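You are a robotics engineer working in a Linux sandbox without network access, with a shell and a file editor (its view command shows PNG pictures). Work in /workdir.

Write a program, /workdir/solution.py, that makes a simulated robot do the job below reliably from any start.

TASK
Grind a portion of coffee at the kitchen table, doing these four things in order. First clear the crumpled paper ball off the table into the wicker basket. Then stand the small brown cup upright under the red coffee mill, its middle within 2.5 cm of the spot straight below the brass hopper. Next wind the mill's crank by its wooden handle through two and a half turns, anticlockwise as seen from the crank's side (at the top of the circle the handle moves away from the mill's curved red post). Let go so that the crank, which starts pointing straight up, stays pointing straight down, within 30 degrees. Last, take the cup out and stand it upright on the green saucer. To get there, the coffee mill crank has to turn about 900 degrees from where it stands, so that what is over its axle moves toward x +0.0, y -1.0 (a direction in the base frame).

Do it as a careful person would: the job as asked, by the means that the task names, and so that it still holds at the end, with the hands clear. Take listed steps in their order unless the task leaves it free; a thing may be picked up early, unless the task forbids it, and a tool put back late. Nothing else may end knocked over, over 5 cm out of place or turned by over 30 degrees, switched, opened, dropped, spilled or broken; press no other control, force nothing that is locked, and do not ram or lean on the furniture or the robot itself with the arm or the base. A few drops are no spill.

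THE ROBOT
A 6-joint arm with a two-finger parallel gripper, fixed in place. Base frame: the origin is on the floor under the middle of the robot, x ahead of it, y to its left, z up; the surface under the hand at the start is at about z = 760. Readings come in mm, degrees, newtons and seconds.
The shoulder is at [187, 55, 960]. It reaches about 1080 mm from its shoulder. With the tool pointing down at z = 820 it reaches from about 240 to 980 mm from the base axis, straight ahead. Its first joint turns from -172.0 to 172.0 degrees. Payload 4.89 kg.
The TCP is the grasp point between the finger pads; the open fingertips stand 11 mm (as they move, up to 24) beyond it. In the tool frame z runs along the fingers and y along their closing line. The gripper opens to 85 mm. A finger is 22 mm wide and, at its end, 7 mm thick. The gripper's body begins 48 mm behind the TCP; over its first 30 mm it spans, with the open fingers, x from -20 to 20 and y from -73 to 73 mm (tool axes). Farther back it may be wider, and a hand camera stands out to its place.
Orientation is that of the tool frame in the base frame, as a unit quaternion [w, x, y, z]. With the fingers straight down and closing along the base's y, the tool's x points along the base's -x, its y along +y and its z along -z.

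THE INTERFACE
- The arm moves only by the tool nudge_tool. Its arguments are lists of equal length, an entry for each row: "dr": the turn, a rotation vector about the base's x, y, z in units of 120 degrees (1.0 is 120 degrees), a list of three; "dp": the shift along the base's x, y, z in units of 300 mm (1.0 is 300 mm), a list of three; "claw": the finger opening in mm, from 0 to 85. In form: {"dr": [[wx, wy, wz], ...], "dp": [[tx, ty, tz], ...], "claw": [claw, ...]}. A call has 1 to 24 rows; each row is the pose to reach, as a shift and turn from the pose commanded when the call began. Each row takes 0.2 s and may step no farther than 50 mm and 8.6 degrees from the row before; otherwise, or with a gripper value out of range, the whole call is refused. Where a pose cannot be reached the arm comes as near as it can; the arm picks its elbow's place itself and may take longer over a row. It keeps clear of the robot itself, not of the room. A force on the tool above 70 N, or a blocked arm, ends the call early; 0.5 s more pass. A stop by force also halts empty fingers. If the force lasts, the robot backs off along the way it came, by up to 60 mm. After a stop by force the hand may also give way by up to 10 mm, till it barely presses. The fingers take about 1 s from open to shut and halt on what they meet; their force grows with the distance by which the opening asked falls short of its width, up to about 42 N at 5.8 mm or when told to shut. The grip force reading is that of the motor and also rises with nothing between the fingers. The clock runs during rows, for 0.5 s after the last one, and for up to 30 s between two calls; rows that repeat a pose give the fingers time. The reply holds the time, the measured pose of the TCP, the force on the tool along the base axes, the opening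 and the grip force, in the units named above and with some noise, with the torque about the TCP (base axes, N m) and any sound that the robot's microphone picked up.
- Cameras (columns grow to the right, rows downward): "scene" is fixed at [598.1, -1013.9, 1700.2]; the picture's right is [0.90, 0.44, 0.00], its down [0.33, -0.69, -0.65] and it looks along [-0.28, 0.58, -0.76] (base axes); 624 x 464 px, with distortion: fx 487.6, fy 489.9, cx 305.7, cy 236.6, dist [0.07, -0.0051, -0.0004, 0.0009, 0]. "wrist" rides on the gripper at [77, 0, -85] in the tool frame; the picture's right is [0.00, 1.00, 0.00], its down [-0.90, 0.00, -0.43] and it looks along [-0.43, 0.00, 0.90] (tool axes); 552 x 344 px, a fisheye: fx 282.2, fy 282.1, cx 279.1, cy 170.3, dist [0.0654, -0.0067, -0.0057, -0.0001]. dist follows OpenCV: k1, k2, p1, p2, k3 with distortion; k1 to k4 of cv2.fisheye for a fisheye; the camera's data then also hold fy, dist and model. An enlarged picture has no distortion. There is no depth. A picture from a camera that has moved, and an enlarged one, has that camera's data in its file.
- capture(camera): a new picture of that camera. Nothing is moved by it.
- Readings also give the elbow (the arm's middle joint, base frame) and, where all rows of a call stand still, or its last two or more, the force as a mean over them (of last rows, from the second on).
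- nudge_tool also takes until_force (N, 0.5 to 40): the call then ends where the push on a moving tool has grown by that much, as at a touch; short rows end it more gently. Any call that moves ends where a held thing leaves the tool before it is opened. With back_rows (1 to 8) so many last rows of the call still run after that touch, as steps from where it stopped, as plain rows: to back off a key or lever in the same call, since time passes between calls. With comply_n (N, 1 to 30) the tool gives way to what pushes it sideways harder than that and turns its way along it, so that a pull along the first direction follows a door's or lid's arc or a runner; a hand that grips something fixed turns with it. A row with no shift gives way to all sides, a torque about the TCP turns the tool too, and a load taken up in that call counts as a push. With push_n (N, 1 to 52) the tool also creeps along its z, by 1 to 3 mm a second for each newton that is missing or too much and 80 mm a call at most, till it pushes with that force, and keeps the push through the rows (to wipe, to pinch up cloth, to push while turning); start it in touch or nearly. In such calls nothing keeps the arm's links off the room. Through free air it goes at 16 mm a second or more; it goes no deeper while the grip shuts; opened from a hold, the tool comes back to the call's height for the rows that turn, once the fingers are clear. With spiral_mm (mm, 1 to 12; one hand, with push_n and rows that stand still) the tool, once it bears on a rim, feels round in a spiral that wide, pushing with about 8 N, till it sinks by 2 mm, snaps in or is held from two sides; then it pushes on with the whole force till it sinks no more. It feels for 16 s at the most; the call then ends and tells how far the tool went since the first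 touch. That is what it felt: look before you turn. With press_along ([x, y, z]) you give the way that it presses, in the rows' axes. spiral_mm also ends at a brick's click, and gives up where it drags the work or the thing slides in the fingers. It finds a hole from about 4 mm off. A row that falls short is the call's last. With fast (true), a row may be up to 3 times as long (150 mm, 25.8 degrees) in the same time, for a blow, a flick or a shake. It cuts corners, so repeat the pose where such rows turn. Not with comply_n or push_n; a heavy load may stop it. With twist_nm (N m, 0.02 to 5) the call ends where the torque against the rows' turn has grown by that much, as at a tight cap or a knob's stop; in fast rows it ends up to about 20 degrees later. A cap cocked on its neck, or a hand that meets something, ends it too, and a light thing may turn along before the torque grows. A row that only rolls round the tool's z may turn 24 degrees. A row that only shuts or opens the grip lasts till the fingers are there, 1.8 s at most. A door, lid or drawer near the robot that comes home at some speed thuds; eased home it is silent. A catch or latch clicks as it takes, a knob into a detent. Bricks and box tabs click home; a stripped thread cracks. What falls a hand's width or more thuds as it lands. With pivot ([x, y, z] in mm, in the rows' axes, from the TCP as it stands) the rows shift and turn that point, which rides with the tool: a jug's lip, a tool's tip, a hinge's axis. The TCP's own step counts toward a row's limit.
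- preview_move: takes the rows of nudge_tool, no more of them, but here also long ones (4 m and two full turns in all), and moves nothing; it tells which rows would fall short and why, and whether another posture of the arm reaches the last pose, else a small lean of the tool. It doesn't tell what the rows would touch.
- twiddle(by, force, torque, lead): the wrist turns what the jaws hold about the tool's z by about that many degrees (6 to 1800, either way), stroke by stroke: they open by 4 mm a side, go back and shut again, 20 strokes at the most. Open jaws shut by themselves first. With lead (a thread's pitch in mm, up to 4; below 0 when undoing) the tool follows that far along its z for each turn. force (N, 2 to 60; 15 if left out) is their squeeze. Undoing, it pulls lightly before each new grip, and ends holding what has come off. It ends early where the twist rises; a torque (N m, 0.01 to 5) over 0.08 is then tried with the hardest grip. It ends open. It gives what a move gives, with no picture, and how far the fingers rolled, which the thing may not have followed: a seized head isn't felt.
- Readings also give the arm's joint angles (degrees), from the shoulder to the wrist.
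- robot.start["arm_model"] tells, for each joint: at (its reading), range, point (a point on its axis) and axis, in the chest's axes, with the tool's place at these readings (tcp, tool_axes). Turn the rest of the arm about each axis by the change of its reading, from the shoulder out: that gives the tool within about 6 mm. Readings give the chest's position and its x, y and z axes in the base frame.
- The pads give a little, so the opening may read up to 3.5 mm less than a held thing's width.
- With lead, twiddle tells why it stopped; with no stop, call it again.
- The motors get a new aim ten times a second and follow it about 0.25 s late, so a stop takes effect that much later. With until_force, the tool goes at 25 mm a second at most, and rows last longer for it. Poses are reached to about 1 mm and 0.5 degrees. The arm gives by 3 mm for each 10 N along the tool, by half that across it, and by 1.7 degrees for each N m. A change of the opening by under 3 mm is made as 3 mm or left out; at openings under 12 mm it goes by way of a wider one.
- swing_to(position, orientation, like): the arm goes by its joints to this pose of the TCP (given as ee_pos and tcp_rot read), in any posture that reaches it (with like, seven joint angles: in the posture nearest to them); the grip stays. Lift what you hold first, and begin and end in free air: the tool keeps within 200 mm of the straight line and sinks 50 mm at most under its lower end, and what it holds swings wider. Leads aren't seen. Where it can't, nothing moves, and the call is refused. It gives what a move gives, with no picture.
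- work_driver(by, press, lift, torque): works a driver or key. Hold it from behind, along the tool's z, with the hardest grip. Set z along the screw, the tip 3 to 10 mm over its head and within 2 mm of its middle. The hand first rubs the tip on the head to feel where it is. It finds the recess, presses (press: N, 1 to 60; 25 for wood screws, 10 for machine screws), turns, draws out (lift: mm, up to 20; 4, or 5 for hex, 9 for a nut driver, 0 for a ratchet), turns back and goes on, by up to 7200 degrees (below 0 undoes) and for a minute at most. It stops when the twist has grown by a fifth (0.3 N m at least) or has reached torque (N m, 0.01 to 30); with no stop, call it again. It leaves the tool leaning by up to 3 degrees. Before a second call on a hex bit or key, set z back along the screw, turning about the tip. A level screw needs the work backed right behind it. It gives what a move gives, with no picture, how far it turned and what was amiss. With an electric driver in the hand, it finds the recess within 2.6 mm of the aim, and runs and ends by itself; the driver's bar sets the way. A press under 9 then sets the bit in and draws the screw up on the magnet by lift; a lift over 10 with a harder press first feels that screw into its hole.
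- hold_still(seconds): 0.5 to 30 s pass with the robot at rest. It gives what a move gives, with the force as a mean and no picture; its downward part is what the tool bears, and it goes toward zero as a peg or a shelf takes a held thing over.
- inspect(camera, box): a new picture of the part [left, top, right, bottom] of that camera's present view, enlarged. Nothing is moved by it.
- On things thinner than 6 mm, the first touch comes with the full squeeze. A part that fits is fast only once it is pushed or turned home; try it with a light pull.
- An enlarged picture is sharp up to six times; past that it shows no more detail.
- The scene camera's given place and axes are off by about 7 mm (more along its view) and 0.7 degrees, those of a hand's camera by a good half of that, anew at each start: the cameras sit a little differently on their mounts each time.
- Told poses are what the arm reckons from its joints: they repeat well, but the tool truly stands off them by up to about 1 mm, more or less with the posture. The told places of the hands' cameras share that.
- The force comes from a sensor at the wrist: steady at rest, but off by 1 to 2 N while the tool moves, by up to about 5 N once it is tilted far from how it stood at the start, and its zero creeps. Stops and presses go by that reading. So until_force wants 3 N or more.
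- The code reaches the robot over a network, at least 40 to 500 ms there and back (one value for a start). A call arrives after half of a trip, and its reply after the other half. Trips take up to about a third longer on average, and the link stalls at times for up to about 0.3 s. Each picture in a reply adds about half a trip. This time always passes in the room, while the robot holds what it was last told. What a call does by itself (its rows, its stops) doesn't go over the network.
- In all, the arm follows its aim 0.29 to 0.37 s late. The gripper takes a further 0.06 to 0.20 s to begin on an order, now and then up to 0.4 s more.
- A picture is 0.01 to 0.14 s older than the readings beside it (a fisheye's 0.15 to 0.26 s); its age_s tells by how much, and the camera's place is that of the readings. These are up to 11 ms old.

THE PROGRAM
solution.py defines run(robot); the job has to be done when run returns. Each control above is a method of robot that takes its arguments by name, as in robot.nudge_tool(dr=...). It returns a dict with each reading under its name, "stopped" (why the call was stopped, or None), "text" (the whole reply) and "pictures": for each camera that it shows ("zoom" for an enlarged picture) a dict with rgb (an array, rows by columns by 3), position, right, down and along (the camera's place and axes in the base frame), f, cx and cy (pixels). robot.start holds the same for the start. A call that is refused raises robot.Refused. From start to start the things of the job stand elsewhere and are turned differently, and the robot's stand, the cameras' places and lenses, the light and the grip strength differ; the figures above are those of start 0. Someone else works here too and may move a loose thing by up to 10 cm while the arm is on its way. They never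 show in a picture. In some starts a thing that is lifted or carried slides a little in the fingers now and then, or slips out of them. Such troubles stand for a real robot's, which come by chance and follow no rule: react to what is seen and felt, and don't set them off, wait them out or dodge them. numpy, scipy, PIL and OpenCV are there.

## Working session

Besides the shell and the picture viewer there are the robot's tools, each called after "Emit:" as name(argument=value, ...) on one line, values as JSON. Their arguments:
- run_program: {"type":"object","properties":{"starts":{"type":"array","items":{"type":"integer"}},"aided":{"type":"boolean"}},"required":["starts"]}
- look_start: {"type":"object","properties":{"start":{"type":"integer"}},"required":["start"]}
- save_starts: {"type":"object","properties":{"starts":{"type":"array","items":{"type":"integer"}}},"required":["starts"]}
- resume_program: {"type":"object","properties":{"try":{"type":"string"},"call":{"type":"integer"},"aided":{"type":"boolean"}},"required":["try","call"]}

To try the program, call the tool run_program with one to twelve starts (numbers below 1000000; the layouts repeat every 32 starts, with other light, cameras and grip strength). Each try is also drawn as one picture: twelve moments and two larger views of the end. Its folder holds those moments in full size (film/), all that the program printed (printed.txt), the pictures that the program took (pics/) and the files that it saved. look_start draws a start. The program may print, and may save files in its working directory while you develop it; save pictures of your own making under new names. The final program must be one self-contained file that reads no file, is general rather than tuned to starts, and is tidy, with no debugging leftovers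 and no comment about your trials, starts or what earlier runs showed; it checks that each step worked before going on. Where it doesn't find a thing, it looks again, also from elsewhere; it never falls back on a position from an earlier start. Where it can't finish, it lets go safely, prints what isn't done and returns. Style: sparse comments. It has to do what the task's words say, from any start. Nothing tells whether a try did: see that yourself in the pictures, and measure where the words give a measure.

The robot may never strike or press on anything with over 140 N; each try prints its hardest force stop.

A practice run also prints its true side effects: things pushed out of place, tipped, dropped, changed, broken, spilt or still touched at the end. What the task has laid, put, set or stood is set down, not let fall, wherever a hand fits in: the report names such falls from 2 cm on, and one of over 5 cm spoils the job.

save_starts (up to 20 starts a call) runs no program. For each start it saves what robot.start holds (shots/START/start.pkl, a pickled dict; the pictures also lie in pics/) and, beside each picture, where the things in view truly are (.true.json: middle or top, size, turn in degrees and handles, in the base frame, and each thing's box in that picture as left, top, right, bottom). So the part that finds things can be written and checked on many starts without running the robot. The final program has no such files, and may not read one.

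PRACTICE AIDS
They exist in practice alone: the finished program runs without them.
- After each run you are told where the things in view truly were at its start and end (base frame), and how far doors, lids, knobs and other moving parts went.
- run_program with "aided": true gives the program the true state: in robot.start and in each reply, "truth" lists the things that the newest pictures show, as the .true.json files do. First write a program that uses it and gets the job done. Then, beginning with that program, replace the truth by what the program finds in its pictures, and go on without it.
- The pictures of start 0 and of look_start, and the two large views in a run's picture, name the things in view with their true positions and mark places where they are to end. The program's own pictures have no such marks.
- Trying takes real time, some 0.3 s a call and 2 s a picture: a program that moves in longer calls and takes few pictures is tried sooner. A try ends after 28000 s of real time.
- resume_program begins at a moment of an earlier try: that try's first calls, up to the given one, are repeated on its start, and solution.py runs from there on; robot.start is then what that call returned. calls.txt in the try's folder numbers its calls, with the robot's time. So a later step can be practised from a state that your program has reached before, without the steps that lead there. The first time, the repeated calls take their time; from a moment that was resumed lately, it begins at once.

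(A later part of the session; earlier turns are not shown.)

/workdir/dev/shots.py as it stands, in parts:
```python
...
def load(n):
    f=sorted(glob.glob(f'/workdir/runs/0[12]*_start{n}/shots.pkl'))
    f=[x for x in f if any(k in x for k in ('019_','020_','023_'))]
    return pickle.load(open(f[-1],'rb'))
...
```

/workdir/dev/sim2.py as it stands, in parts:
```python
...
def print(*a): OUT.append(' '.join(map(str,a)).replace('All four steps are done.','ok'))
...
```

```bash
cd /workdir; cat src/a_base.py src/d_room.py
```

```text
"""Grind a portion of coffee: paper ball to basket, cup under mill, wind the crank, cup to saucer.

Lengths are in mm and angles in degrees. A pose is (x, y, z, azimuth, tilt, side): the hand's camera
faces the azimuth, and the hand leans that way by tilt and across it by side. The mill's frame has
its origin on the table below the hopper, x along the crank's axle and y toward the post.
"""
import copy
from contextlib import contextmanager, suppress
from functools import lru_cache

import cv2
import numpy as np
from scipy import ndimage
from scipy.spatial import cKDTree
from scipy.spatial.transform import Rotation

TABLE = 760.0
UP = np.array([0.0, 0.0, 1.0])
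OPEN = 85.0
TALLEST = 340.0

CUP_RADIUS, CUP_HEIGHT = 31.5, 59.0
SAUCER_RADIUS, SAUCER_HEIGHT, SAUCER_FLOOR = 79.0, 22.0, 8.0
BASKET_RADIUS, BASKET_HEIGHT, BASKET_FLOOR = 111.0, 104.0, 9.0
HOPPER_RADIUS, HOPPER_HEIGHT = 52.0, 246.0
AXLE_HEIGHT, CRANK_RADIUS, HANDLE_RADIUS = 155.0, 71.0, 10.8
POST = np.array([(0, 34, 159), (0, 70, 157), (0, 105, 135), (0, 120, 90), (0, 113, 60), (0, 113, 10)], float)
WINDING = 900.0


class Trouble(Exception):
    """A step cannot go on as planned."""


class Blocked(Trouble):
    """The map of the table leaves no room for a step."""


class Lost(Trouble):
    """A search of the whole table has not found a thing."""


# ---------------------------------------------------------------- geometry

def unit(v):
    return v / np.linalg.norm(v, axis=-1, keepdims=True)


def heading(angle):
    a = np.radians(angle)
    return np.stack([np.cos(a), np.sin(a), np.zeros_like(a)], -1)


def bearing(v):
    return np.degrees(np.arctan2(v[..., 1], v[..., 0]))


def wrap(angle, period=360):
    return (angle + period / 2) % period - period / 2


def gap(a, b):
    a, b = np.asarray(a), np.asarray(b)
    return np.sqrt((a[..., 0] - b[..., 0]) ** 2 + (a[..., 1] - b[..., 1]) ** 2)


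def turn(axis, angle):
    return Rotation.from_rotvec(np.multiply.outer(angle, axis), degrees=True).as_matrix()


def ring(radius, height, count=32):
    return radius * heading(np.arange(count) * 360 / count) + height * UP


def posed(position, azimuth, tilt=0.0, side=0.0):
    return np.stack(np.broadcast_arrays(*np.moveaxis(position, -1, 0), azimuth, tilt, side), -1)


def tool_axes(poses):
    angles = poses[..., 3:].reshape(-1, 3) + [0, 0, 180]
    return Rotation.from_euler('ZYX', angles, degrees=True).as_matrix().reshape(poses.shape[:-1] + (3, 3))


def shifted(poses, by):
    return posed(poses[..., :3] + by, *np.moveaxis(poses[..., 3:], -1, 0))


def backed(poses, distance):
    return shifted(poses, -distance * tool_axes(poses)[..., 2])


def raised(poses, distance):
    """Poses drawn up from a grasp, and a little back if the hand leans."""
    lean = np.radians(np.minimum(poses[..., 4:5], 25))
    return shifted(poses, distance * (np.cos(lean) * UP + np.sin(lean) * heading(poses[..., 3])))


def stride(change):
    """How far the hand goes for a change of pose."""
    return np.linalg.norm(change * [1, 1, 1, 2.5, 2.5, 2.5], axis=-1)


def dense(stops, step, swing):
    """The poses from the first stop to the last, no more than step and swing apart."""
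    rows = [stops[0]]
    for a, b in zip(stops, stops[1:]):
        count = int(max(np.linalg.norm((b - a)[:3]) / step, np.abs(b - a)[3:].sum() / swing)) + 1
        rows.extend(np.linspace(a, b, count + 1)[1:])
    return np.array(rows)


def crank_handle(angle, along):
    """A point on the handle's axis in the mill's frame, for a crank wound on from straight up."""
    a = np.radians(angle)
    return np.stack(np.broadcast_arrays(along, -CRANK_RADIUS * np.sin(a), AXLE_HEIGHT + CRANK_RADIUS * np.cos(a)), -1)


class Thing:
    """Where a thing's foot stands and which way it is turned."""

    def __init__(self, foot, yaw=0.0):
        self.foot, self.yaw = np.array(foot, float), float(yaw)

    def world(self, points):
        return self.foot + points @ turn(UP, self.yaw).T

    def local(self, points):
        return (points - self.foot) @ turn(UP, self.yaw)


# ---------------------------------------------------------------- arm and hand

class Arm:
    """Closed-form kinematics in the elbow-up posture."""
    UPPER, FORE, SIDE, WRIST, HAND = 425.0, 392.0, 134.0, 100.0, 242.0
    # The upper arm stays off the robot's mast with this least lift for a pan, and this least pan for a lift.
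    LEAST_LIFT = (20, 33, 60, 81, 103), (-35, -17, -13, -9, -2)
    LEAST_PAN = (-30, -15, -6, 11, 17, 22, 42, 50), (-109, -104, -112, -112, -106.5, -106.5, -115, -122)

    def __init__(self, start):
        model = start['arm_model']
        self.base = np.add(start['chest position'], model['point'][0])
        self.limits = np.delete(model['range'], 2, 0) + [5, -5]
        self.limits[2], self.limits[4] = (15, 150), (15, 165)

    def untwisted(self, poses):
        """The same poses with each azimuth counted from the middle of the wrist's roll."""
        home = bearing(poses[..., :3] - self.base) + 165
        return posed(poses[..., :3], home + wrap(poses[..., 3] - home), poses[..., 4], poses[..., 5])

    def spheres(self, position, axes):
        """Centres and radii that cover forearm and wrist, and whether each pose is within reach."""
        x, z = axes[..., 0], axes[..., 2]
        second = position - self.HAND * z
        pan = bearing(second - self.base) - np.degrees(np.arcsin(np.minimum(self.SIDE / gap(second, self.base), 1)))
        ahead, left = heading(pan), heading(pan + 90)
        link = unit(np.cross(z, left))
        first = second - self.WRIST * link
        u, v = np.sum((first - self.base) * ahead, -1), (first - self.base)[..., 2]
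        bend = (u * u + v * v - self.UPPER ** 2 - self.FORE ** 2) / (2 * self.UPPER * self.FORE)
        elbow = np.arccos(np.clip(bend, -1, 1))
        lift = np.arctan2(u, v) - np.arctan2(self.FORE * np.sin(elbow), self.UPPER + self.FORE * np.cos(elbow))
        pitch = lift + elbow + np.arctan2(link[..., 2], np.sum(link * ahead, -1))
        yaw = np.arccos(np.clip(np.sum(z * left, -1), -1, 1))
        roll = np.arctan2(np.sum(np.cross(x, link) * z, -1), -np.sum(link * x, -1))
        joints = np.stack([pan, *np.degrees([lift, elbow, pitch, yaw, roll])], -1)
        reached = np.all((joints >= self.limits[:, 0]) & (joints <= self.limits[:, 1]), -1)
        reached &= (joints[..., 1] > np.interp(pan, *self.LEAST_LIFT)) & (pan > np.interp(joints[..., 1], *self.LEAST_PAN))

        knee = self.base + self.UPPER * (np.sin(lift)[..., None] * ahead + np.cos(lift)[..., None] * UP)
        end = first - self.SIDE * left
        spans = [(knee, end, (0.4, 0.6, 0.75, 0.88, 1.0), 70), (end, first, (-0.15, 0.4, 0.7), 52),
                 (first, second, (-0.15, 0.2, 0.6, 1.0), 52)]
        centres = np.stack([a + t * (b - a) for a, b, parts, _ in spans for t in parts], -2)
        return centres, np.array([r for _, _, parts, r in spans for _ in parts]), reached


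def hand_spheres(opening):
    """Rows of x, y, z and radius in the tool frame that cover the hand and its camera."""
    half, tip = opening / 2, np.interp(opening, [0, 30, 60, OPEN], [24, 23, 19, 11])
    side = [(x, half + y, tip - z, 0) for x in (-11, 11) for y in (0, 8) for z in (0, 19)]
    side += [(0, half + 4, tip - 36, 12), (0, half + 18, tip - 50, 15), (0, 45 + half / 4, -62, 15),
             (0, 54, -84, 15), (0, 20, -68, 20), (0, 24, -88, 20), (30, 18, -103, 3), (-30, 18, -103, 3)]
    side += [(x, y, z, 0) for x, z in ((-54, -81), (-54, -100), (-54, -120), (-32, -81)) for y in (6, 17)]
    side += [(x, 13, z, 0) for x, z in ((88, -83), (98, -107), (76, -117), (65, -93))]
    side = np.array(side, float)
    middle = [(55, 0, -115, 9)] + [(0, 0, z, 41) for z in range(-135, -280, -24)]
    return np.vstack([side, side * [1, -1, 1, 1], middle])


class Hand:
    """The robot's controls in terms of absolute poses."""

    def __init__(self, robot, arm):
        self.robot, self.claw = robot, OPEN
        self.read(robot.start)
        self.pose = arm.untwisted(self.measured)

    def read(self, reply):
        w, x, y, z = reply['tcp_rot']
        azimuth, tilt, side = Rotation.from_quat([x, y, z, w]).as_euler('ZYX', degrees=True)
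        self.measured = np.array([*reply['ee_pos'], azimuth, tilt, wrap(side - 180)])
        self.width = reply['width']

    def follow(self, stops, step=35.0, swing=8.0, **options):
        """Move through the stops; returns why the move ended early, or None."""
        path = dense([self.pose, *stops], step, swing)
        for i in range(1, len(path), 24):
            rows = path[i:i + 24]
            spin = Rotation.from_matrix(tool_axes(rows) @ tool_axes(self.pose).T).as_rotvec(degrees=True)
            try:
                reply = self.robot.nudge_tool(dp=((rows - self.pose)[:, :3] / 300).tolist(), dr=(spin / 120).tolist(),
                                              claw=[self.claw] * len(rows), **options)
            except self.robot.Refused as refusal:
                return str(refusal)
            self.read(reply)
            self.pose = rows[-1]
            miss = self.measured - self.pose
            miss[3] = wrap(miss[3])
            if reply['stopped'] or np.linalg.norm(miss[:3]) > 12 or np.abs(miss[3:]).max() > 5:
                self.pose = self.pose + miss
                return reply['stopped'] or 'the arm fell short'
        return None

    def move(self, stops, **options):
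        stopped = self.follow(stops, **options)
        if stopped:
            raise Trouble(stopped)

    def grip(self, opening):
        self.claw = float(np.clip(opening, 0, OPEN))
        self.follow([self.pose])
        return self.width

    def holds(self):
        return self.width > self.claw + 3


# ---------------------------------------------------------------- free room

def block(coordinates, *spans):
    """Signed distance to the region where each coordinate lies within its span."""
    beyond = [np.maximum(low - c, c - high) for c, (low, high) in zip(coordinates, spans)]
    return np.sqrt(sum(np.maximum(b, 0) ** 2 for b in beyond)) + np.minimum(np.max(beyond, 0), 0)


def lathed(points, foot, rings):
    """Signed distance to a stack of upright rings, each (inner radius, outer radius, bottom, top)."""
    radius, height = gap(points, foot), points[..., 2] - foot[2]
    return np.min([block((radius, height), (a or -b, b), (low, high)) for a, b, low, high in rings], 0)


def rod(points, a, b, radius):
    along = np.clip((points - a) @ (b - a) / np.sum((b - a) ** 2), 0, 1)
    return np.linalg.norm(points - a - along[..., None] * (b - a), axis=-1) - radius


def choose(poses, room, least, score):
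    """The best-scoring pose of those with more than the least room."""
    if room.max() <= least:
        raise Blocked('there is no room for the hand')
    return poses[np.argmax(np.where(room > least, score, -np.inf))]


class Room:
    """What stands on the table, and the ways of the arm between it."""
    SHAPES = {'cup': [(0, 33, 0, CUP_HEIGHT), (0, 45, 15, 50)],
              'ball': [(0, 32, 0, 36)],
              'saucer': [(0, 50, 0, SAUCER_FLOOR), (55, SAUCER_RADIUS, 0, SAUCER_HEIGHT)],
              'basket': [(72, 100, 0, 50), (84, BASKET_RADIUS + 3, 50, BASKET_HEIGHT + 2)]}
    MILL = [(0, HOPPER_RADIUS, 230, HOPPER_HEIGHT), (0, 44, 210, 230), (0, 37, 176, 210), (0, 34, 125, 176),
            (0, 12, 110, 125)]
    AMPLE, TIGHT = 28.0, 9.0

    def __init__(self, arm):
        self.arm, self.things, self.crank = arm, {}, 0.0
        self.clutter = None

    def to_mill(self, points, crank):
        p = self.things['mill'].local(points)
        x, y, z = np.moveaxis(p, -1, 0)
        parts = [lathed(p, np.zeros(3), self.MILL), block((x, y, z), (-36, 36), (54, 202), (-40, 12)),
                 block((x, np.hypot(y, z - AXLE_HEIGHT)), (0, 72), (-10, 10)),
                 rod(p, np.array([-39, 0, AXLE_HEIGHT]), AXLE_HEIGHT * UP, 8)]
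        parts += [rod(p, a, b, 18) for a, b in zip(POST, POST[1:])]
        if crank:
            parts += [rod(p, np.array([63, 0, AXLE_HEIGHT]), crank_handle(self.crank, 63), 9),
                      rod(p, crank_handle(self.crank, 70), crank_handle(self.crank, 124), HANDLE_RADIUS + 2)]
        return np.min(parts, 0)

    def distance(self, points, ignore=()):
        """Distance to the nearest obstacle; the well-known mill is credited a few mm."""
        nearest = self.clutter.distance(points) if self.clutter else points[..., 2] - TABLE - TALLEST
        for name, thing in self.things.items():
            if name == 'mill':
                near = (gap(points, thing.world(np.array([25, 50, 0]))) < 240) & (points[..., 2] < TABLE + 350)
                own = self.to_mill(points[near], 'crank' not in ignore) + 6
            elif name not in ignore:
                near = (gap(points, thing.foot) < 210) & (points[..., 2] < TABLE + 210)
                own = lathed(points[near], thing.foot, self.SHAPES[name])
            else:
                continue
            nearest[near] = np.minimum(nearest[near], own)
        return nearest

    def clearance(self, poses, opening, ignore=(), load=np.zeros((0, 4))):
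        """Room left round the arm, the hand and its load at each pose; negative if out of reach."""
        if poses.size > 6000:
            parts = np.array_split(poses.reshape(-1, 6), poses.size // 3000)
            return np.concatenate([self.clearance(p, opening, ignore, load) for p in parts]).reshape(poses.shape[:-1])
        position, axes = poses[..., :3], tool_axes(poses)
        links, radii, reached = self.arm.spheres(position, axes)
        hand = np.vstack([load, hand_spheres(opening)])
        centres = np.concatenate([position[..., None, :] + hand[:, :3] @ axes.swapaxes(-1, -2), links], -2)
        radii = np.concatenate([hand[:, 3], radii])
        above = (centres[..., 2] - radii - TABLE)[..., len(load):].min(-1)
        room = np.minimum((self.distance(centres, ignore) - radii).min(-1), 6 * above)
        return np.where(reached, room, -50)

    def route(self, start, goal, opening, ignore=(), load=np.zeros((0, 4)), headroom=280):
        """Stops that lead from start to goal, and the least clearance once a cramped start is left."""
        cramp = max(0.0, self.TIGHT - self.clearance(start, opening, ignore, load))
        low, high = sorted((start[2], goal[2]))

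        def room_at(poses):
            return self.clearance(poses, opening, ignore, load) + cramp * (stride(poses - start) < 45)

        def cost(vias):
            ends = np.broadcast_to([start, goal], vias.shape)
            stops = np.concatenate([ends[:, :1], vias, ends[:, 1:]], 1)
            legs = np.diff(stops, axis=1)
            samples = stops[:, :3, None] + np.linspace(0, 1, 14)[:, None] * legs[:, :, None]
            lack = np.maximum(self.AMPLE - room_at(samples), 0)
            return (stride(legs) * (1 + (lack ** 2).mean(-1) / 25)).sum(1) + lack.max((1, 2)) ** 2

        pool = [np.linspace(start, goal, 4)[1:3]]
        for rise in np.unique(np.minimum((0, 25, 60, 110, 180, 280), headroom)):
            for shares in ((0, 1), (0, 0.5), (0.5, 1), (0.25, 0.75)):
                vias = start + np.outer(shares, goal - start)
                vias[:, 2] = high + rise
                pool.append(vias)
        pool = np.array(pool)
        costs = cost(pool)
        random = np.random.default_rng(0)
        for spread in (0, 90, 70, 50, 35, 20, 10):
            if spread:
                tries = pool[np.argsort(costs)[:4]].repeat(14, 0)
                tries += random.normal(size=tries.shape) * spread * [1, 1, 0.4, 0.5, 0, 0]
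                tries[..., 2] = np.clip(tries[..., 2], low, high + headroom)
                pool, costs = np.concatenate([pool, tries]), np.concatenate([costs, cost(tries)])
            stops = [*pool[np.argmin(costs)], goal]
            room = room_at(dense([start, *stops], 8, 4))
            if room.min() >= min(self.AMPLE, room[0], room[-1]) - 3:
                break
        return stops, room.min()

    def low_route(self, start, goal, opening, ignore, load):
        """The lowest route with room enough, so that a load that slips has not far to fall."""
        enough = min(self.TIGHT, self.clearance(goal, opening, ignore, load)) - 3
        for headroom in (0, 15, 40, 90, 280):
            stops, room = self.route(start, goal, opening, ignore, load, headroom)
            if room > enough:
                break
        return stops, room
```

```bash
cd /workdir; cat src/e_eyes.py; cat dev/tail_shake.py; cat dev/build.sh
```

```text
# ---------------------------------------------------------------- looking

class Eyes:
    """Finds the things and keeps the room up to date."""
    HEIGHT = 430.0
    AREAS = np.array([(160, -40, 0), (-110, -140, 0), (-370, 0, 0)], float)
    FARTHER = np.array([(-370, -340, 0), (100, -380, 0), (-650, -100, 0), (430, -100, 0)], float)
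    # The height to aim at, the distance to look from, the search step and the least score.
    SIGHTS = {'saucer': (20, 190, 4, 0.45), 'basket': (60, 230, 4, 0.33),
              'cup': (CUP_HEIGHT, 150, 2.5, 0.55), 'ball': (18, 150, 2.5, 0.4)}
    HEAD = np.vstack([ring(HOPPER_RADIUS + 1, HOPPER_HEIGHT), ring(35, 125)])

    def __init__(self, robot, hand, room, travel):
        self.robot, self.hand, self.room, self.travel = robot, hand, room, travel
        self.things, self.arm = room.things, room.arm
        self.mount, self.cast = np.zeros(6), None
        self.latest, self.doubted, self.handle_known = {}, {}, False
        self.searches = iter((None, 0, -30, 30, 0))

    def wrist_view(self, data, load=None):
        view = View(data, self.cast)
        pose = self.hand.measured
        for shape in finger_shapes(self.hand.width) + ([] if load is None else [load[:, :3]]):
            view.mask(pose[:3] + shape @ tool_axes(pose).T)
        view.remount(self.mount)
        return view

    def picture(self, load=None):
        self.hand.read(self.robot.hold_still(seconds=0.5))
        return self.wrist_view(self.robot.capture(camera='wrist')['pictures']['wrist'], load)

    def behind_mill(self, view):
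        """The same view without what the mill's head hides of the table."""
        view = copy.copy(view)
        view.clear = view.clear.copy()
        if view.position[2] > TABLE + HOPPER_HEIGHT + 40:
            view.mask(self.things['mill'].world(self.HEAD))
        return view

    def resting(self, name, foot):
        """The foot of a thing, at the height of what it stands on."""
        holder, radius, floor = {'cup': ('saucer', 60, SAUCER_FLOOR),
                                 'ball': ('basket', 90, BASKET_FLOOR)}.get(name, (None, 0, 0))
        inside = holder in self.things and gap(foot, self.things[holder].foot) < radius
        return np.append(foot[:2], TABLE + floor * inside)

    def spot(self, name, views, centre, span):
        """The thing within span of centre, or None."""
        def bias(feet):
            taken = self.room.distance(feet + 15 * UP, ('ball', 'saucer', 'cup' if name == 'cup' else 'basket')) < 8
            shaded = (name == 'ball' and centre[2] > TABLE) & (gap(feet, self.things['basket'].foot) < 76)
            return 0.12 * shaded - 2.0 * taken

        _, _, step, least = self.SIGHTS[name]
        views, thing = [self.behind_mill(view) for view in views], Thing(centre)
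        if span > 200:
            score, thing = search(views, TEMPLATES[name], centre, span, 2 * step)
            least *= 0.8
        elif name in OUTLINES and fit(views, {name: thing})[1][name] > 0.85:
            return thing
        else:
            score, thing = match(views, TEMPLATES[name], centre, span, step, bias=name in ('cup', 'ball') and bias)
        thing.foot = self.resting(name, thing.foot)
        if score < least or name in OUTLINES and fit(views, {name: thing})[1][name] < 0.45:
            return None
        return thing

    # ---- the whole table

    def circle(self, centre):
        """Pictures from high above, taken round a place or as near to it as the arm reaches."""
        shifts = np.pad(30 * patch(0, 10), ((0, 0), (0, 1)))
        azimuths = bearing(self.arm.base - centre) + np.arange(-100, 101, 40.0)
        rounds = posed(centre + shifts[:, None] + 40 * heading(azimuths) + self.HEIGHT * UP, azimuths, 3.0)
        rounds = self.arm.untwisted(rounds)
        usable = self.room.clearance(rounds, OPEN) > 20
        best = np.argmax(usable.sum(1) - np.linalg.norm(shifts, axis=1) / 100)
        poses, views = rounds[best, usable[best]], []
        if len(poses) and stride(poses[0] - self.hand.pose) > stride(poses[-1] - self.hand.pose):
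            poses = poses[::-1]
        for pose in poses:
            self.travel(pose)
            views.append(self.picture())
        return views

    def guess_mill(self):
        """The mill's rough place, from the start's pictures or else from new ones taken elsewhere."""
        foot, start = np.append(self.arm.base[:2], TABLE), self.robot.start
        for swing in self.searches:
            if swing is None:
                views = [View(start['pictures']['scene']), self.wrist_view(start['pictures']['wrist'])]
                self.hand.move([shifted(self.hand.pose, max(0, TABLE + self.HEIGHT - self.hand.pose[2]) * UP)])
            else:
                views = self.circle(foot + 600 * heading(bearing(start['ee_pos'] - foot) + swing))[::2]
                views.append(View(self.robot.capture(camera='scene')['pictures']['scene']))
            score, mill = match(views, TEMPLATES['mill'], foot, 950, 14, np.arange(0, 360, 15.0))
            if score > 0.45:
                self.things['mill'] = mill
                return
        raise Trouble('the mill is not in sight')

    def settle_mill(self, views):
        """Fix the mill's place, and with it how the hand's camera sits on its mount."""
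        _, mill = match(views, TEMPLATES['mill'], self.things['mill'].foot, 400, 12, np.arange(0, 360, 15.0))
        score, mill = match(views, TEMPLATES['mill'], mill.foot, 24, 3, mill.yaw + np.arange(-15, 16, 2.5))
        self.things['mill'] = mill
        landmarks = {'mill': mill, 'saucer': self.spot('saucer', views, mill.foot, 650)}
        mount, shares = fit(views, {name: thing for name, thing in landmarks.items() if thing}, self.mount)
        if score < 0.6 or shares['mill'] < 0.55:
            del self.things['mill']
            raise Trouble('the mill is not in sight')
        self.mount = mount

    def survey(self, wanted=tuple(SIGHTS)):
        """Look over the table round the mill till the wanted things are found, and map the rest."""
        if 'mill' not in self.things:
            self.guess_mill()
        places, visited, views = list(self.things['mill'].world(self.AREAS)), [], []
        while places:
            for place in places[::-1] if gap(places[0], self.hand.pose) > gap(places[-1], self.hand.pose) else places:
                views += self.circle(place)
                visited.append(place)
            self.settle_mill(views)
            mill = self.things['mill']
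            found = {name: self.spot(name, views, mill.world(self.AREAS[1]), 650) for name in self.SIGHTS}
            missing = [name for name in wanted if not found[name]]
            places = [*mill.world(self.AREAS), *(thing.foot for thing in found.values() if thing)]
            places += list(mill.world(self.FARTHER)) if missing else []
            places = [place for place in places if gap(place, visited).min() > 250][:1]
        if missing:
            raise Lost(f'the {missing[0]} is nowhere in sight')
        for name, thing in found.items():
            if thing:
                self.update(name, thing)
        self.cast = np.median([view.table[:2] for view in views], 0)
        self.room.clutter = Clutter(views, self.room)

    # ---- one thing

    def update(self, name, thing):
        """Note where a thing is seen; returns how far that is from where it was thought to be."""
        known = self.things.get(name, thing)
        moved = gap(known.foot, thing.foot)
        self.things[name] = Thing(thing.foot, known.yaw)
        if name == 'cup' and moved > 20:
            self.handle_known = False
        return moved

    def go_to_see(self, target, distance, ignore, tried):
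        """Take the hand to where its camera has a free view of the target, from a side not yet tried."""
        azimuths, tilts = np.meshgrid(np.arange(0, 360, 12.0), (0, 12, 24, 36))
        poses = self.arm.untwisted(backed(posed(target, azimuths, tilts).reshape(-1, 6), distance))
        cameras = poses[:, :3] + tool_axes(poses) @ [77, 0, -85]
        sight = self.room.distance(np.linspace(target, cameras, 12)[1:], (ignore, 'saucer')).min(0)
        room = self.room.clearance(poses, OPEN)
        score = 2 * np.minimum(room, 28) + np.minimum(sight, 35) - 0.3 * poses[:, 4] - 0.02 * stride(poses - self.hand.pose)
        for azimuth in tried:
            score -= 40 * ramp(np.abs(wrap(poses[:, 3] - azimuth)), 90, 0)
        pose = choose(poses, room, 10, score)
        self.travel(pose)
        tried.append(pose[3])

    def look_closely(self, name):
        height, distance, _, _ = self.SIGHTS[name]
        tried, views, misses = [], [], 0
        for _ in range(7):
            foot = self.things[name].foot
            self.go_to_see(foot + height * UP, distance, name, tried)
            view = self.picture()
            thing = self.spot(name, [view], foot, 130)
            if not thing:
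                misses += 1
                if misses == 3:
                    break
            elif self.update(name, thing) > 35:
                tried, views = [], []
            else:
                self.latest[name] = view
                views.append(self.behind_mill(view))
                if name != 'cup' or self.handle_known:
                    return True
                self.things[name].yaw, lead = cup_yaw(views, thing.foot)
                if lead > 0.1 or len(views) >= 4 or lead > 0.04 and len(views) >= 2:
                    self.handle_known = True
                    return True
        return False

    def look(self, name):
        """Find a thing anew from close by; if it isn't there, search the table for it."""
        if not self.look_closely(name):
            self.survey([name])
            if not self.look_closely(name):
                raise Trouble(f'the {name} is not in sight')
        return self.things[name]

    def confirm(self, name):
        """Check from just above a grasp that the thing is still there; returns a last correction."""
        foot = self.things[name].foot
        if gap(self.doubted.pop(name, foot + 99), foot) < 8:
            return np.zeros(3)
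        view = self.picture()
        thing = self.spot(name, [view], foot, 30)
        if not thing or gap(thing.foot, foot) > 14:
            self.doubted[name] = foot
            raise Trouble(f'the {name} has moved')
        self.update(name, self.spot(name, [self.latest[name], view], foot, 14) or self.things[name])
        return (self.things[name].foot - foot) * [1, 1, 0]

    def still_there(self, name, load):
        """Whether a holder is still below the hand's load; if it has moved, note where to."""
        foot = self.things[name].foot
        thing = self.spot(name, [self.picture(load)], foot, 130)
        if not thing:
            raise Trouble(f'the {name} is not in sight')
        return gap(thing.foot, foot) < 12 or not self.update(name, thing)

    def read_crank(self):
        """Correct the count of the crank's angle by where its handle is seen."""
        mill, tried, views = self.things['mill'], [], []
        for _ in range(4):
            self.go_to_see(mill.world(np.array([110, 0, AXLE_HEIGHT])), 200, 'crank', tried)
            views.append(self.picture())
            angle, lead = crank_angle(views, mill)
            if len(views) > 1 and lead > 0.08:
                error = wrap(angle - self.room.crank)
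                self.room.crank += error if abs(error) > 7 else 0
                return
        raise Trouble('the crank is not in sight')

# ======== dev tail
import builtins, pickle, time as _time
def print(*a,**k):
    t=' '.join(str(x) for x in a)
    open('log.txt','a').write(f'{SPY[0].t:6.1f} '+t+'\n')
    if any(w in t for w in ('trouble','Stopped','!!')): builtins.print(f'{SPY[0].t:6.1f} '+t)
class Spy:
    def __init__(s,robot):
        s.robot=robot; s.start=robot.start; s.Refused=robot.Refused; s.T={}; s.t=0; s.pos=robot.start['ee_pos']; s.log=[]; s.note(robot.start)
    def note(s,r):
        if 'ee_pos' in r: s.pos=r['ee_pos']
        s.t=r.get('t',s.t)
        for t in r.get('truth',[]): s.T[t['name']]=t
        s.log.append((s.t,s.pos,r.get('width'),r.get('force'),r.get('stopped'),{t['name']:(t.get('centre'),t.get('yaw'),t.get('tilt'),t.get('now')) for t in r.get('truth',[])}))
        return r
    def __getattr__(s,n):
        f=getattr(s.robot,n)
        return lambda **k: s.note(f(**k))
def things_from(T):
    out={}
    if 'spot under the coffee mill' in T:
        s=T['spot under the coffee mill']; out['mill']=Thing(s['top'],s['yaw'])
    for n,k in (('paper ball','ball'),('wicker basket','basket'),('coffee cup','cup'),('glass saucer','saucer')):
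        if n in T:
            t=T[n]; f=np.array([*t['centre'][:2],t['foot_top_z'][0]])
            if k=='cup': f=f-11*heading(t['yaw'])
            out[k]=Thing(f,t['yaw']); out[k].tilt=t.get('tilt',0)
    return out
SPY=[];JOB=[];SHOTS=[];TAG=['start']
np.set_printoptions(suppress=True,linewidth=200,precision=1)
def err(name,thing):
    tr=things_from(SPY[0].T).get(name)
    if thing is None: return 'NONE'
    m=JOB[0].things['mill']; at=f'at {np.round(m.local(thing.foot))}'
    if tr is None: return at
    d=thing.foot-tr.foot
    return at+f' err {d} yaw {wrap(thing.yaw-tr.yaw):.0f} tilt {getattr(tr,"tilt",0)}'+(' BIG' if gap(d,[0,0])>10 else '')
_match,_fit,_cup_yaw,_crank_angle=match,fit,cup_yaw,crank_angle
_search=search; QUIET=[]
def search(views,template,*a):
    QUIET.append(1); r=_search(views,template,*a); QUIET.pop(); print('      match',[n for n in TEMPLATES if TEMPLATES[n] is template][0],len(views),'score %.2f'%r[0]); return r
def match(views,template,*a,**k):
    r=_match(views,template,*a,**k)
    if not QUIET: print('      match',[n for n in TEMPLATES if TEMPLATES[n] is template][0],len(views),'score %.2f'%r[0])
    return r
def fit(views,things,mount=None):
    r=_fit(views,things,mount); print('      fit',{k:round(v,2) for k,v in r[1].items()},np.round(r[0],2).tolist() if mount is not None else ''); return r
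def cup_yaw(*a):
    r=_cup_yaw(*a); print('      cup yaw lead %.2f'%r[1]); return r
def crank_angle(*a):
    r=_crank_angle(*a); print('      crank',r[0],'lead %.2f'%r[1],'believed',JOB[0].room.crank,'true',SPY[0].T.get('coffee mill crank',{}).get('now')); return r
_Eyes=Eyes
class Eyes(_Eyes):
    def wrist_view(s,data,load=None):
        SHOTS.append(dict(tag=TAG[0],pic=data,pose=s.hand.measured.copy(),width=s.hand.width,load=load,truth=dict(SPY[0].T),t=SPY[0].t,cast=s.cast,mount=s.mount.copy(),crank=s.room.crank,call=len(SPY[0].log),believed={k:(v.foot.copy(),v.yaw) for k,v in s.things.items()}))
        return super().wrist_view(data,load)
    def survey(s,*a):
        TAG[0]='survey'; t0=_time.process_time()
        try: super().survey(*a)
        finally:
            for n,t in s.things.items(): print('survey',n,err(n,t))
            print('survey cpu %.1f'%(_time.process_time()-t0),'shots',len(SHOTS))
    def look_closely(s,name):
        TAG[0]='look '+name; r=super().look_closely(name); print('look',name,r,err(name,s.things[name]),'shot',len(SHOTS)-1); return r
    def confirm(s,name):
        TAG[0]='confirm '+name
        try: return super().confirm(name)
        finally: print('confirm',name,err(name,s.things[name]),'shot',len(SHOTS)-1)
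    def still_there(s,name,load):
        TAG[0]='still '+name; r=super().still_there(name,load); print('still',name,r,err(name,s.things[name]),'shot',len(SHOTS)-1,'' if r else '!!'); return r
    def read_crank(s):
        TAG[0]='crank'; return super().read_crank()
_run=run; _Job=Job
class Job(_Job):
    def __init__(s,robot): super().__init__(robot); JOB.append(s)
    def take(s,name,grasp,widths):
        m=s.things['mill']
        try: super().take(name,grasp,widths)
        finally: print('  take',name,'az',round((grasp[3]-m.yaw)%360),'tilt',grasp[4],'delta',round(wrap(grasp[3]-s.things[name].yaw)),'width',s.hand.width)
    def set_down(s,rest):
        super().set_down(rest); print('  set down dz',round(s.hand.pose[2]-rest,1),'az',round((s.hand.pose[3]-s.things['mill'].yaw)%360),'width',s.hand.width)
def run(robot):
    spy=Spy(robot); SPY.append(spy)
    try: _run(spy)
    finally:
        c=JOB[0].room.clutter
        pickle.dump(dict(shots=SHOTS,log=spy.log,start=robot.start,clutter=getattr(c,'points',None)),open('shots.pkl','wb'))
        print('t',spy.t,'calls',len(spy.log))
_Job2=Job
class Job(_Job2):
    def __init__(s,robot):
        super().__init__(robot); s.done=set(); s.rng=np.random.default_rng(int(robot.start['pictures']['wrist']['rgb'].sum()))
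    def once(s,k):
        if k in s.done: return False
        s.done.add(k); return True
    def shake(s,name,need):
        t=s.things[name]
        for _ in range(200):
            f=t.foot+s.rng.uniform(30,100)*heading(s.rng.uniform(0,360))
            if s.room.distance(f[None]+15*UP,(name,))[0]>need: break
        print('shake',name,np.round(f-t.foot)); s.things[name]=Thing(f,t.yaw)
    def move_ball(s):
        if s.once('ball'): s.shake('ball',50)
        super().move_ball()
    def move_cup(s,*a):
        if s.once('cup'): s.shake('cup',60)
        super().move_cup(*a)
    def bring_over(s,holder,*a):
        if 'slipball' in s.done and s.once(holder): s.shake(holder,{'basket':115,'saucer':70}[holder])
        return super().bring_over(holder,*a)
    def travel(s,goal):
        if s.holding and s.once('slip'+s.holding):
            stops,room=s.room.low_route(s.hand.pose, goal, s.hand.width, (s.holding,), s.load)
            path=dense([s.hand.pose,*stops],16,5); k=int(len(path)*s.rng.uniform(0.1,0.6))+1
            s.hand.move(list(path[1:k+1]),step=17,swing=6); c=s.hand.claw
            print('slip',s.holding,np.round(s.things['mill'].local(s.hand.pose[:3])))
            s.hand.grip(min(85,s.hand.width+14)); s.hand.robot.hold_still(seconds=1.0)
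            if s.holding=='ball': s.hand.grip(c)
            raise Trouble('slipped') if s.holding=='ball' else (setattr(s.hand,'claw',85.),Trouble('slipped'))[1]
        super().travel(goal)
cd /workdir; cat src/a_base.py src/b_view.py src/c_find.py src/c_stereo.py src/d_room.py src/e_eyes.py src/f_job.py $1 > solution.py; python3 -m py_compile solution.py
```

```bash
cd /workdir; grep -v "fit {" runs/034_start16/log.txt | head -70; ls runs/034_start23 runs/034_start23/film
```

```text
   1.1       match mill 2 score 0.74
  72.7       match mill 18 score 0.80
  72.7       match mill 18 score 0.83
  72.7       match saucer 18 score 0.81
  72.7       match saucer 18 score 0.84
  72.7       match basket 18 score 0.63
  72.7       match cup 18 score 0.96
  72.7       match ball 18 score 0.74
  72.7 survey mill at [0. 0. 0.] err [-0.3  0.1  0. ] yaw -0 tilt 0
  72.7 survey saucer at [ 130. -155.    0.] err [-0.5  0.3  0. ] yaw -90 tilt 0
  72.7 survey basket at [-334.   76.    0.] err [-2.4  2.   0. ] yaw -10 tilt 0
  72.7 survey cup at [-105.   88.    0.] err [ 1.6 -0.4  0. ] yaw 20 tilt 0
  72.7 survey ball at [-215. -290.    0.] err [-0.4 -2.   0. ] yaw 168 tilt 0
  72.7 survey cpu 17.5 shots 19
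  92.8       match basket 1 score 0.73
  92.8 look basket True at [-338.   76.    0.] err [-2.4 -2.   0. ] yaw -10 tilt 0 shot 19
  97.8       match ball 1 score 0.98
  97.8 look ball True at [-212. -295.    0.] err [4.6 0.5 0. ] yaw 168 tilt 0 shot 20
  97.8 shake ball [ 20. -58.   0.]
 101.0       match ball 1 score 0.17
 101.0 confirm ball at [-271. -315.    0.] err [ 24.8 -57.9   0. ] yaw 168 tilt 0 BIG shot 21
 101.0 trouble: the ball has moved
 112.2       match basket 1 score 0.71
 112.2 look basket True at [-338.   76.    0.] err [-2.4 -2.   0. ] yaw -10 tilt 0 shot 22
 117.2       match ball 1 score 0.96
 120.4       match ball 1 score 0.99
 120.4 look ball True at [-213. -295.    0.] err [ 4.8 -0.4  0. ] yaw 168 tilt 0 shot 24
 123.5       match ball 1 score 0.98
 123.5       match ball 2 score 0.98
 123.5 confirm ball at [-213. -295.    0.] err [ 4.8 -0.4  0. ] yaw 168 tilt 0 shot 25
 131.6   take ball az 180 tilt 0.0 delta -90 width 38.4
 137.7 slip ball [-258. -145.  155.]
 142.5 trouble: slipped
 152.9       match basket 1 score 0.72
 152.9 look basket True at [-338.   76.    0.] err [-2.4 -2.   0. ] yaw -10 tilt 0 shot 26
 157.3       match ball 1 score 0.97
 157.3 look ball True at [-261. -177.    0.] err [3.7 0.2 0. ] yaw 150 tilt 0 shot 27
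 160.5       match ball 1 score 0.97
 160.5       match ball 2 score 0.97
 160.5 confirm ball at [-261. -177.    0.] err [3.7 0.2 0. ] yaw 150 tilt 0 shot 28
 168.4   take ball az 174 tilt 0.0 delta -78 width 37.1
 170.1 shake basket [-77.  -5.   0.]
 174.7 trouble: no free way
 253.5       match mill 18 score 0.84
 253.5       match mill 18 score 0.85
 253.5       match saucer 18 score 0.85
 253.5       match saucer 18 score 0.85
 253.5       match basket 18 score 0.63
 253.5       match cup 18 score 0.95
 253.5       match ball 18 score 0.86
 253.5 survey mill at [0. 0. 0.] err [-0.2  0.2  0. ] yaw -0 tilt 0
 253.5 survey saucer at [ 130. -155.    0.] err [-0.4  0.3  0. ] yaw -90 tilt 0
 253.5 survey basket at [-334.   76.    0.] err [-2.2  2.2  0. ] yaw -10 tilt 0
 253.5 survey cup at [-105.   88.    0.] err [ 1.7 -0.6  0. ] yaw 20 tilt 0
 253.5 survey ball at [-260. -180.    0.] err [1.8 0.2 0. ] yaw 145 tilt 0
 253.5 survey cpu 15.6 shots 47
 274.3       match basket 1 score 0.76
 274.3 look basket True at [-338.   76.    0.] err [-2.2 -1.8  0. ] yaw -10 tilt 0 shot 47
 278.7       match ball 1 score 0.76
 278.7 look ball True at [-257. -178.    0.] err [-0.7  2.7  0. ] yaw 145 tilt 0 shot 48
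 281.8       match ball 1 score 0.82
 281.8       match ball 2 score 0.78
 281.8 confirm ball at [-257. -183.    0.] err [4.3 2.7 0. ] yaw 145 tilt 0 shot 49
 289.7   take ball az 42 tilt 0.0 delta 150 width 41.6
 298.7       match basket 1 score 0.75
 298.7 still basket True at [-338.   76.    0.] err [-2.2 -1.8  0. ] yaw -10 tilt 0 shot 50 
 306.8   set down dz 0.7 az 42 width 41.9
 316.1       match basket 1 score 0.75
 316.1 look basket True at [-338.   76.    0.] err [-2.2 -1.8  0. ] yaw -10 tilt 0 shot 51
 319.9       match ball 1 score 1.05
runs/034_start23:
calls.txt
film
film.png
log.txt
pics
printed.txt
shots.pkl
solution.py

runs/034_start23/film:
00_0s.png
01_24s.png
02_51s.png
03_104s.png
04_131s.png
05_166s.png
06_212s.png
07_266s.png
08_333s.png
09_436s.png
10_545s.png
11_638s.png
```

View /workdir/runs/034_start23/film.png

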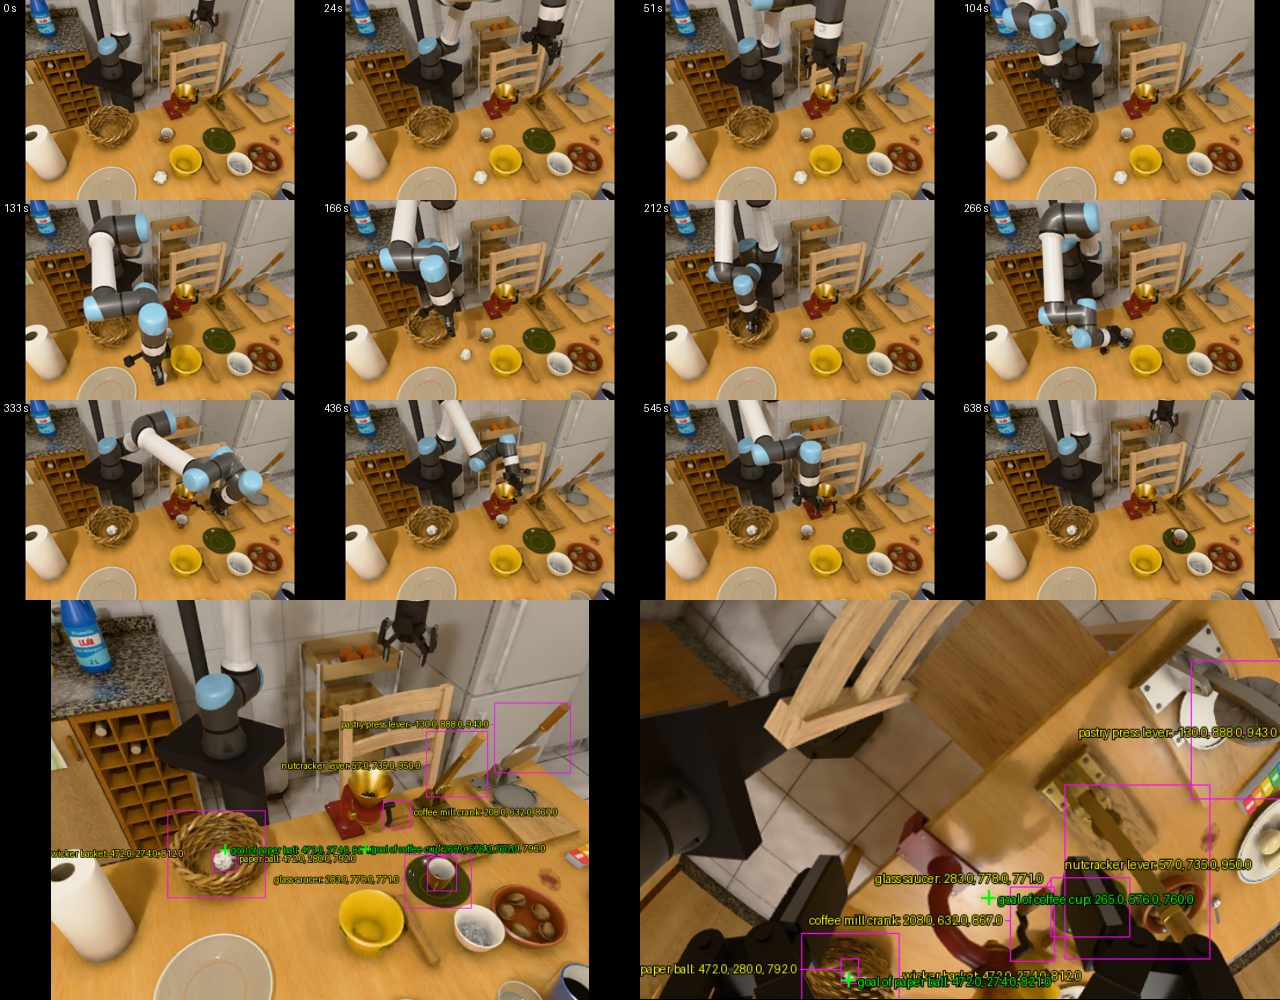

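```bash
cd /workdir; python3 - <<'E'
import pickle,numpy as np
d=pickle.load(open('runs/034_start23/shots.pkl','rb'))
for t,pos,w,f,st,tr in d['log']:
    if 555<t<590: print(t,pos,w,f,st,tr.get('coffee cup'))
E
cat runs/034_start23/printed.txt
```

```text
557.9 [366.5, 533.1, 802.5] 85.3 [-0.3, 0.3, -1.3] None ([373.0, 532.0, 789.0], -7.0, 0, None)
559.7 [366.5, 533.1, 802.9] 64.0 [-0.4, 0.0, 0.0] None ([373.0, 532.0, 789.0], -7.0, 0, None)
561.7 [366.5, 533.1, 802.9] 64.0 [-0.5, -0.2, -1.2] None ([373.0, 532.0, 789.0], -7.0, 0, None)
564.2 [367.0, 533.4, 818.9] 62.4 [0.1, 0.0, -2.7] None ([371.0, 533.0, 791.0], 0.0, 0, None)
569.1 [293.4, 691.3, 837.5] 56.8 [0.7, 0.6, -0.8] stopped in row 13: the held thing left the tool; the commanded pose is now the measured one ([319.0, 662.0, 789.0], -1.0, 0, None)
570.8 [293.4, 691.2, 837.4] 84.8 [0.9, 0.4, -0.7] None ([319.0, 662.0, 789.0], -1.0, 0, None)
574.3 [305.5, 693.7, 897.7] 84.8 [0.4, 0.1, -0.5] None ([319.0, 662.0, 789.0], -1.0, 0, None)
575.6 [305.5, 693.7, 897.7] 84.8 [0.6, 0.3, -0.5] None ([319.0, 662.0, 789.0], -1.0, 0, None)
577.9 [280.0, 815.6, 970.0] 84.8 [0.7, 0.5, -0.1] None ([319.0, 662.0, 789.0], -1.0, 0, None)
579.3 [280.0, 815.6, 970.0] 84.8 [0.6, 0.1, -0.1] None ([319.0, 662.0, 789.0], -1.0, 0, None)
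579.3 [280.0, 815.6, 970.0] None None None ([319.0, 662.0, 789.0], -1.0, 0, None)
581.9 [282.7, 777.7, 969.4] 84.8 [0.2, -0.1, -0.5] None ([319.0, 662.0, 789.0], -1.0, 0, None)
583.3 [282.6, 777.8, 969.4] 84.8 [0.3, -0.2, -0.5] None ([319.0, 662.0, 789.0], -1.0, 0, None)
583.3 [282.6, 777.8, 969.4] None None None ([319.0, 662.0, 789.0], -1.0, 0, None)
586.2 [290.6, 690.3, 969.1] 84.8 [0.3, 0.7, -1.0] None ([319.0, 662.0, 789.0], -1.0, 0, None)
587.6 [290.4, 690.6, 968.9] 84.8 [0.5, 1.1, -1.1] None ([319.0, 662.0, 789.0], -1.0, 0, None)
587.6 [290.4, 690.6, 968.9] None None None ([319.0, 662.0, 789.0], -1.0, 0, None)
 114.2 trouble: the ball has moved
 159.4 trouble: slipped
 200.1 still basket False at [-358.   69.    0.] err [-2.9  1.   0. ] yaw 143 tilt 0 shot 30 !!
 239.8 trouble: the cup has moved
 274.6 trouble: slipped
 569.1 trouble: stopped in row 13: the held thing left the tool; the commanded pose is now the measured one
```

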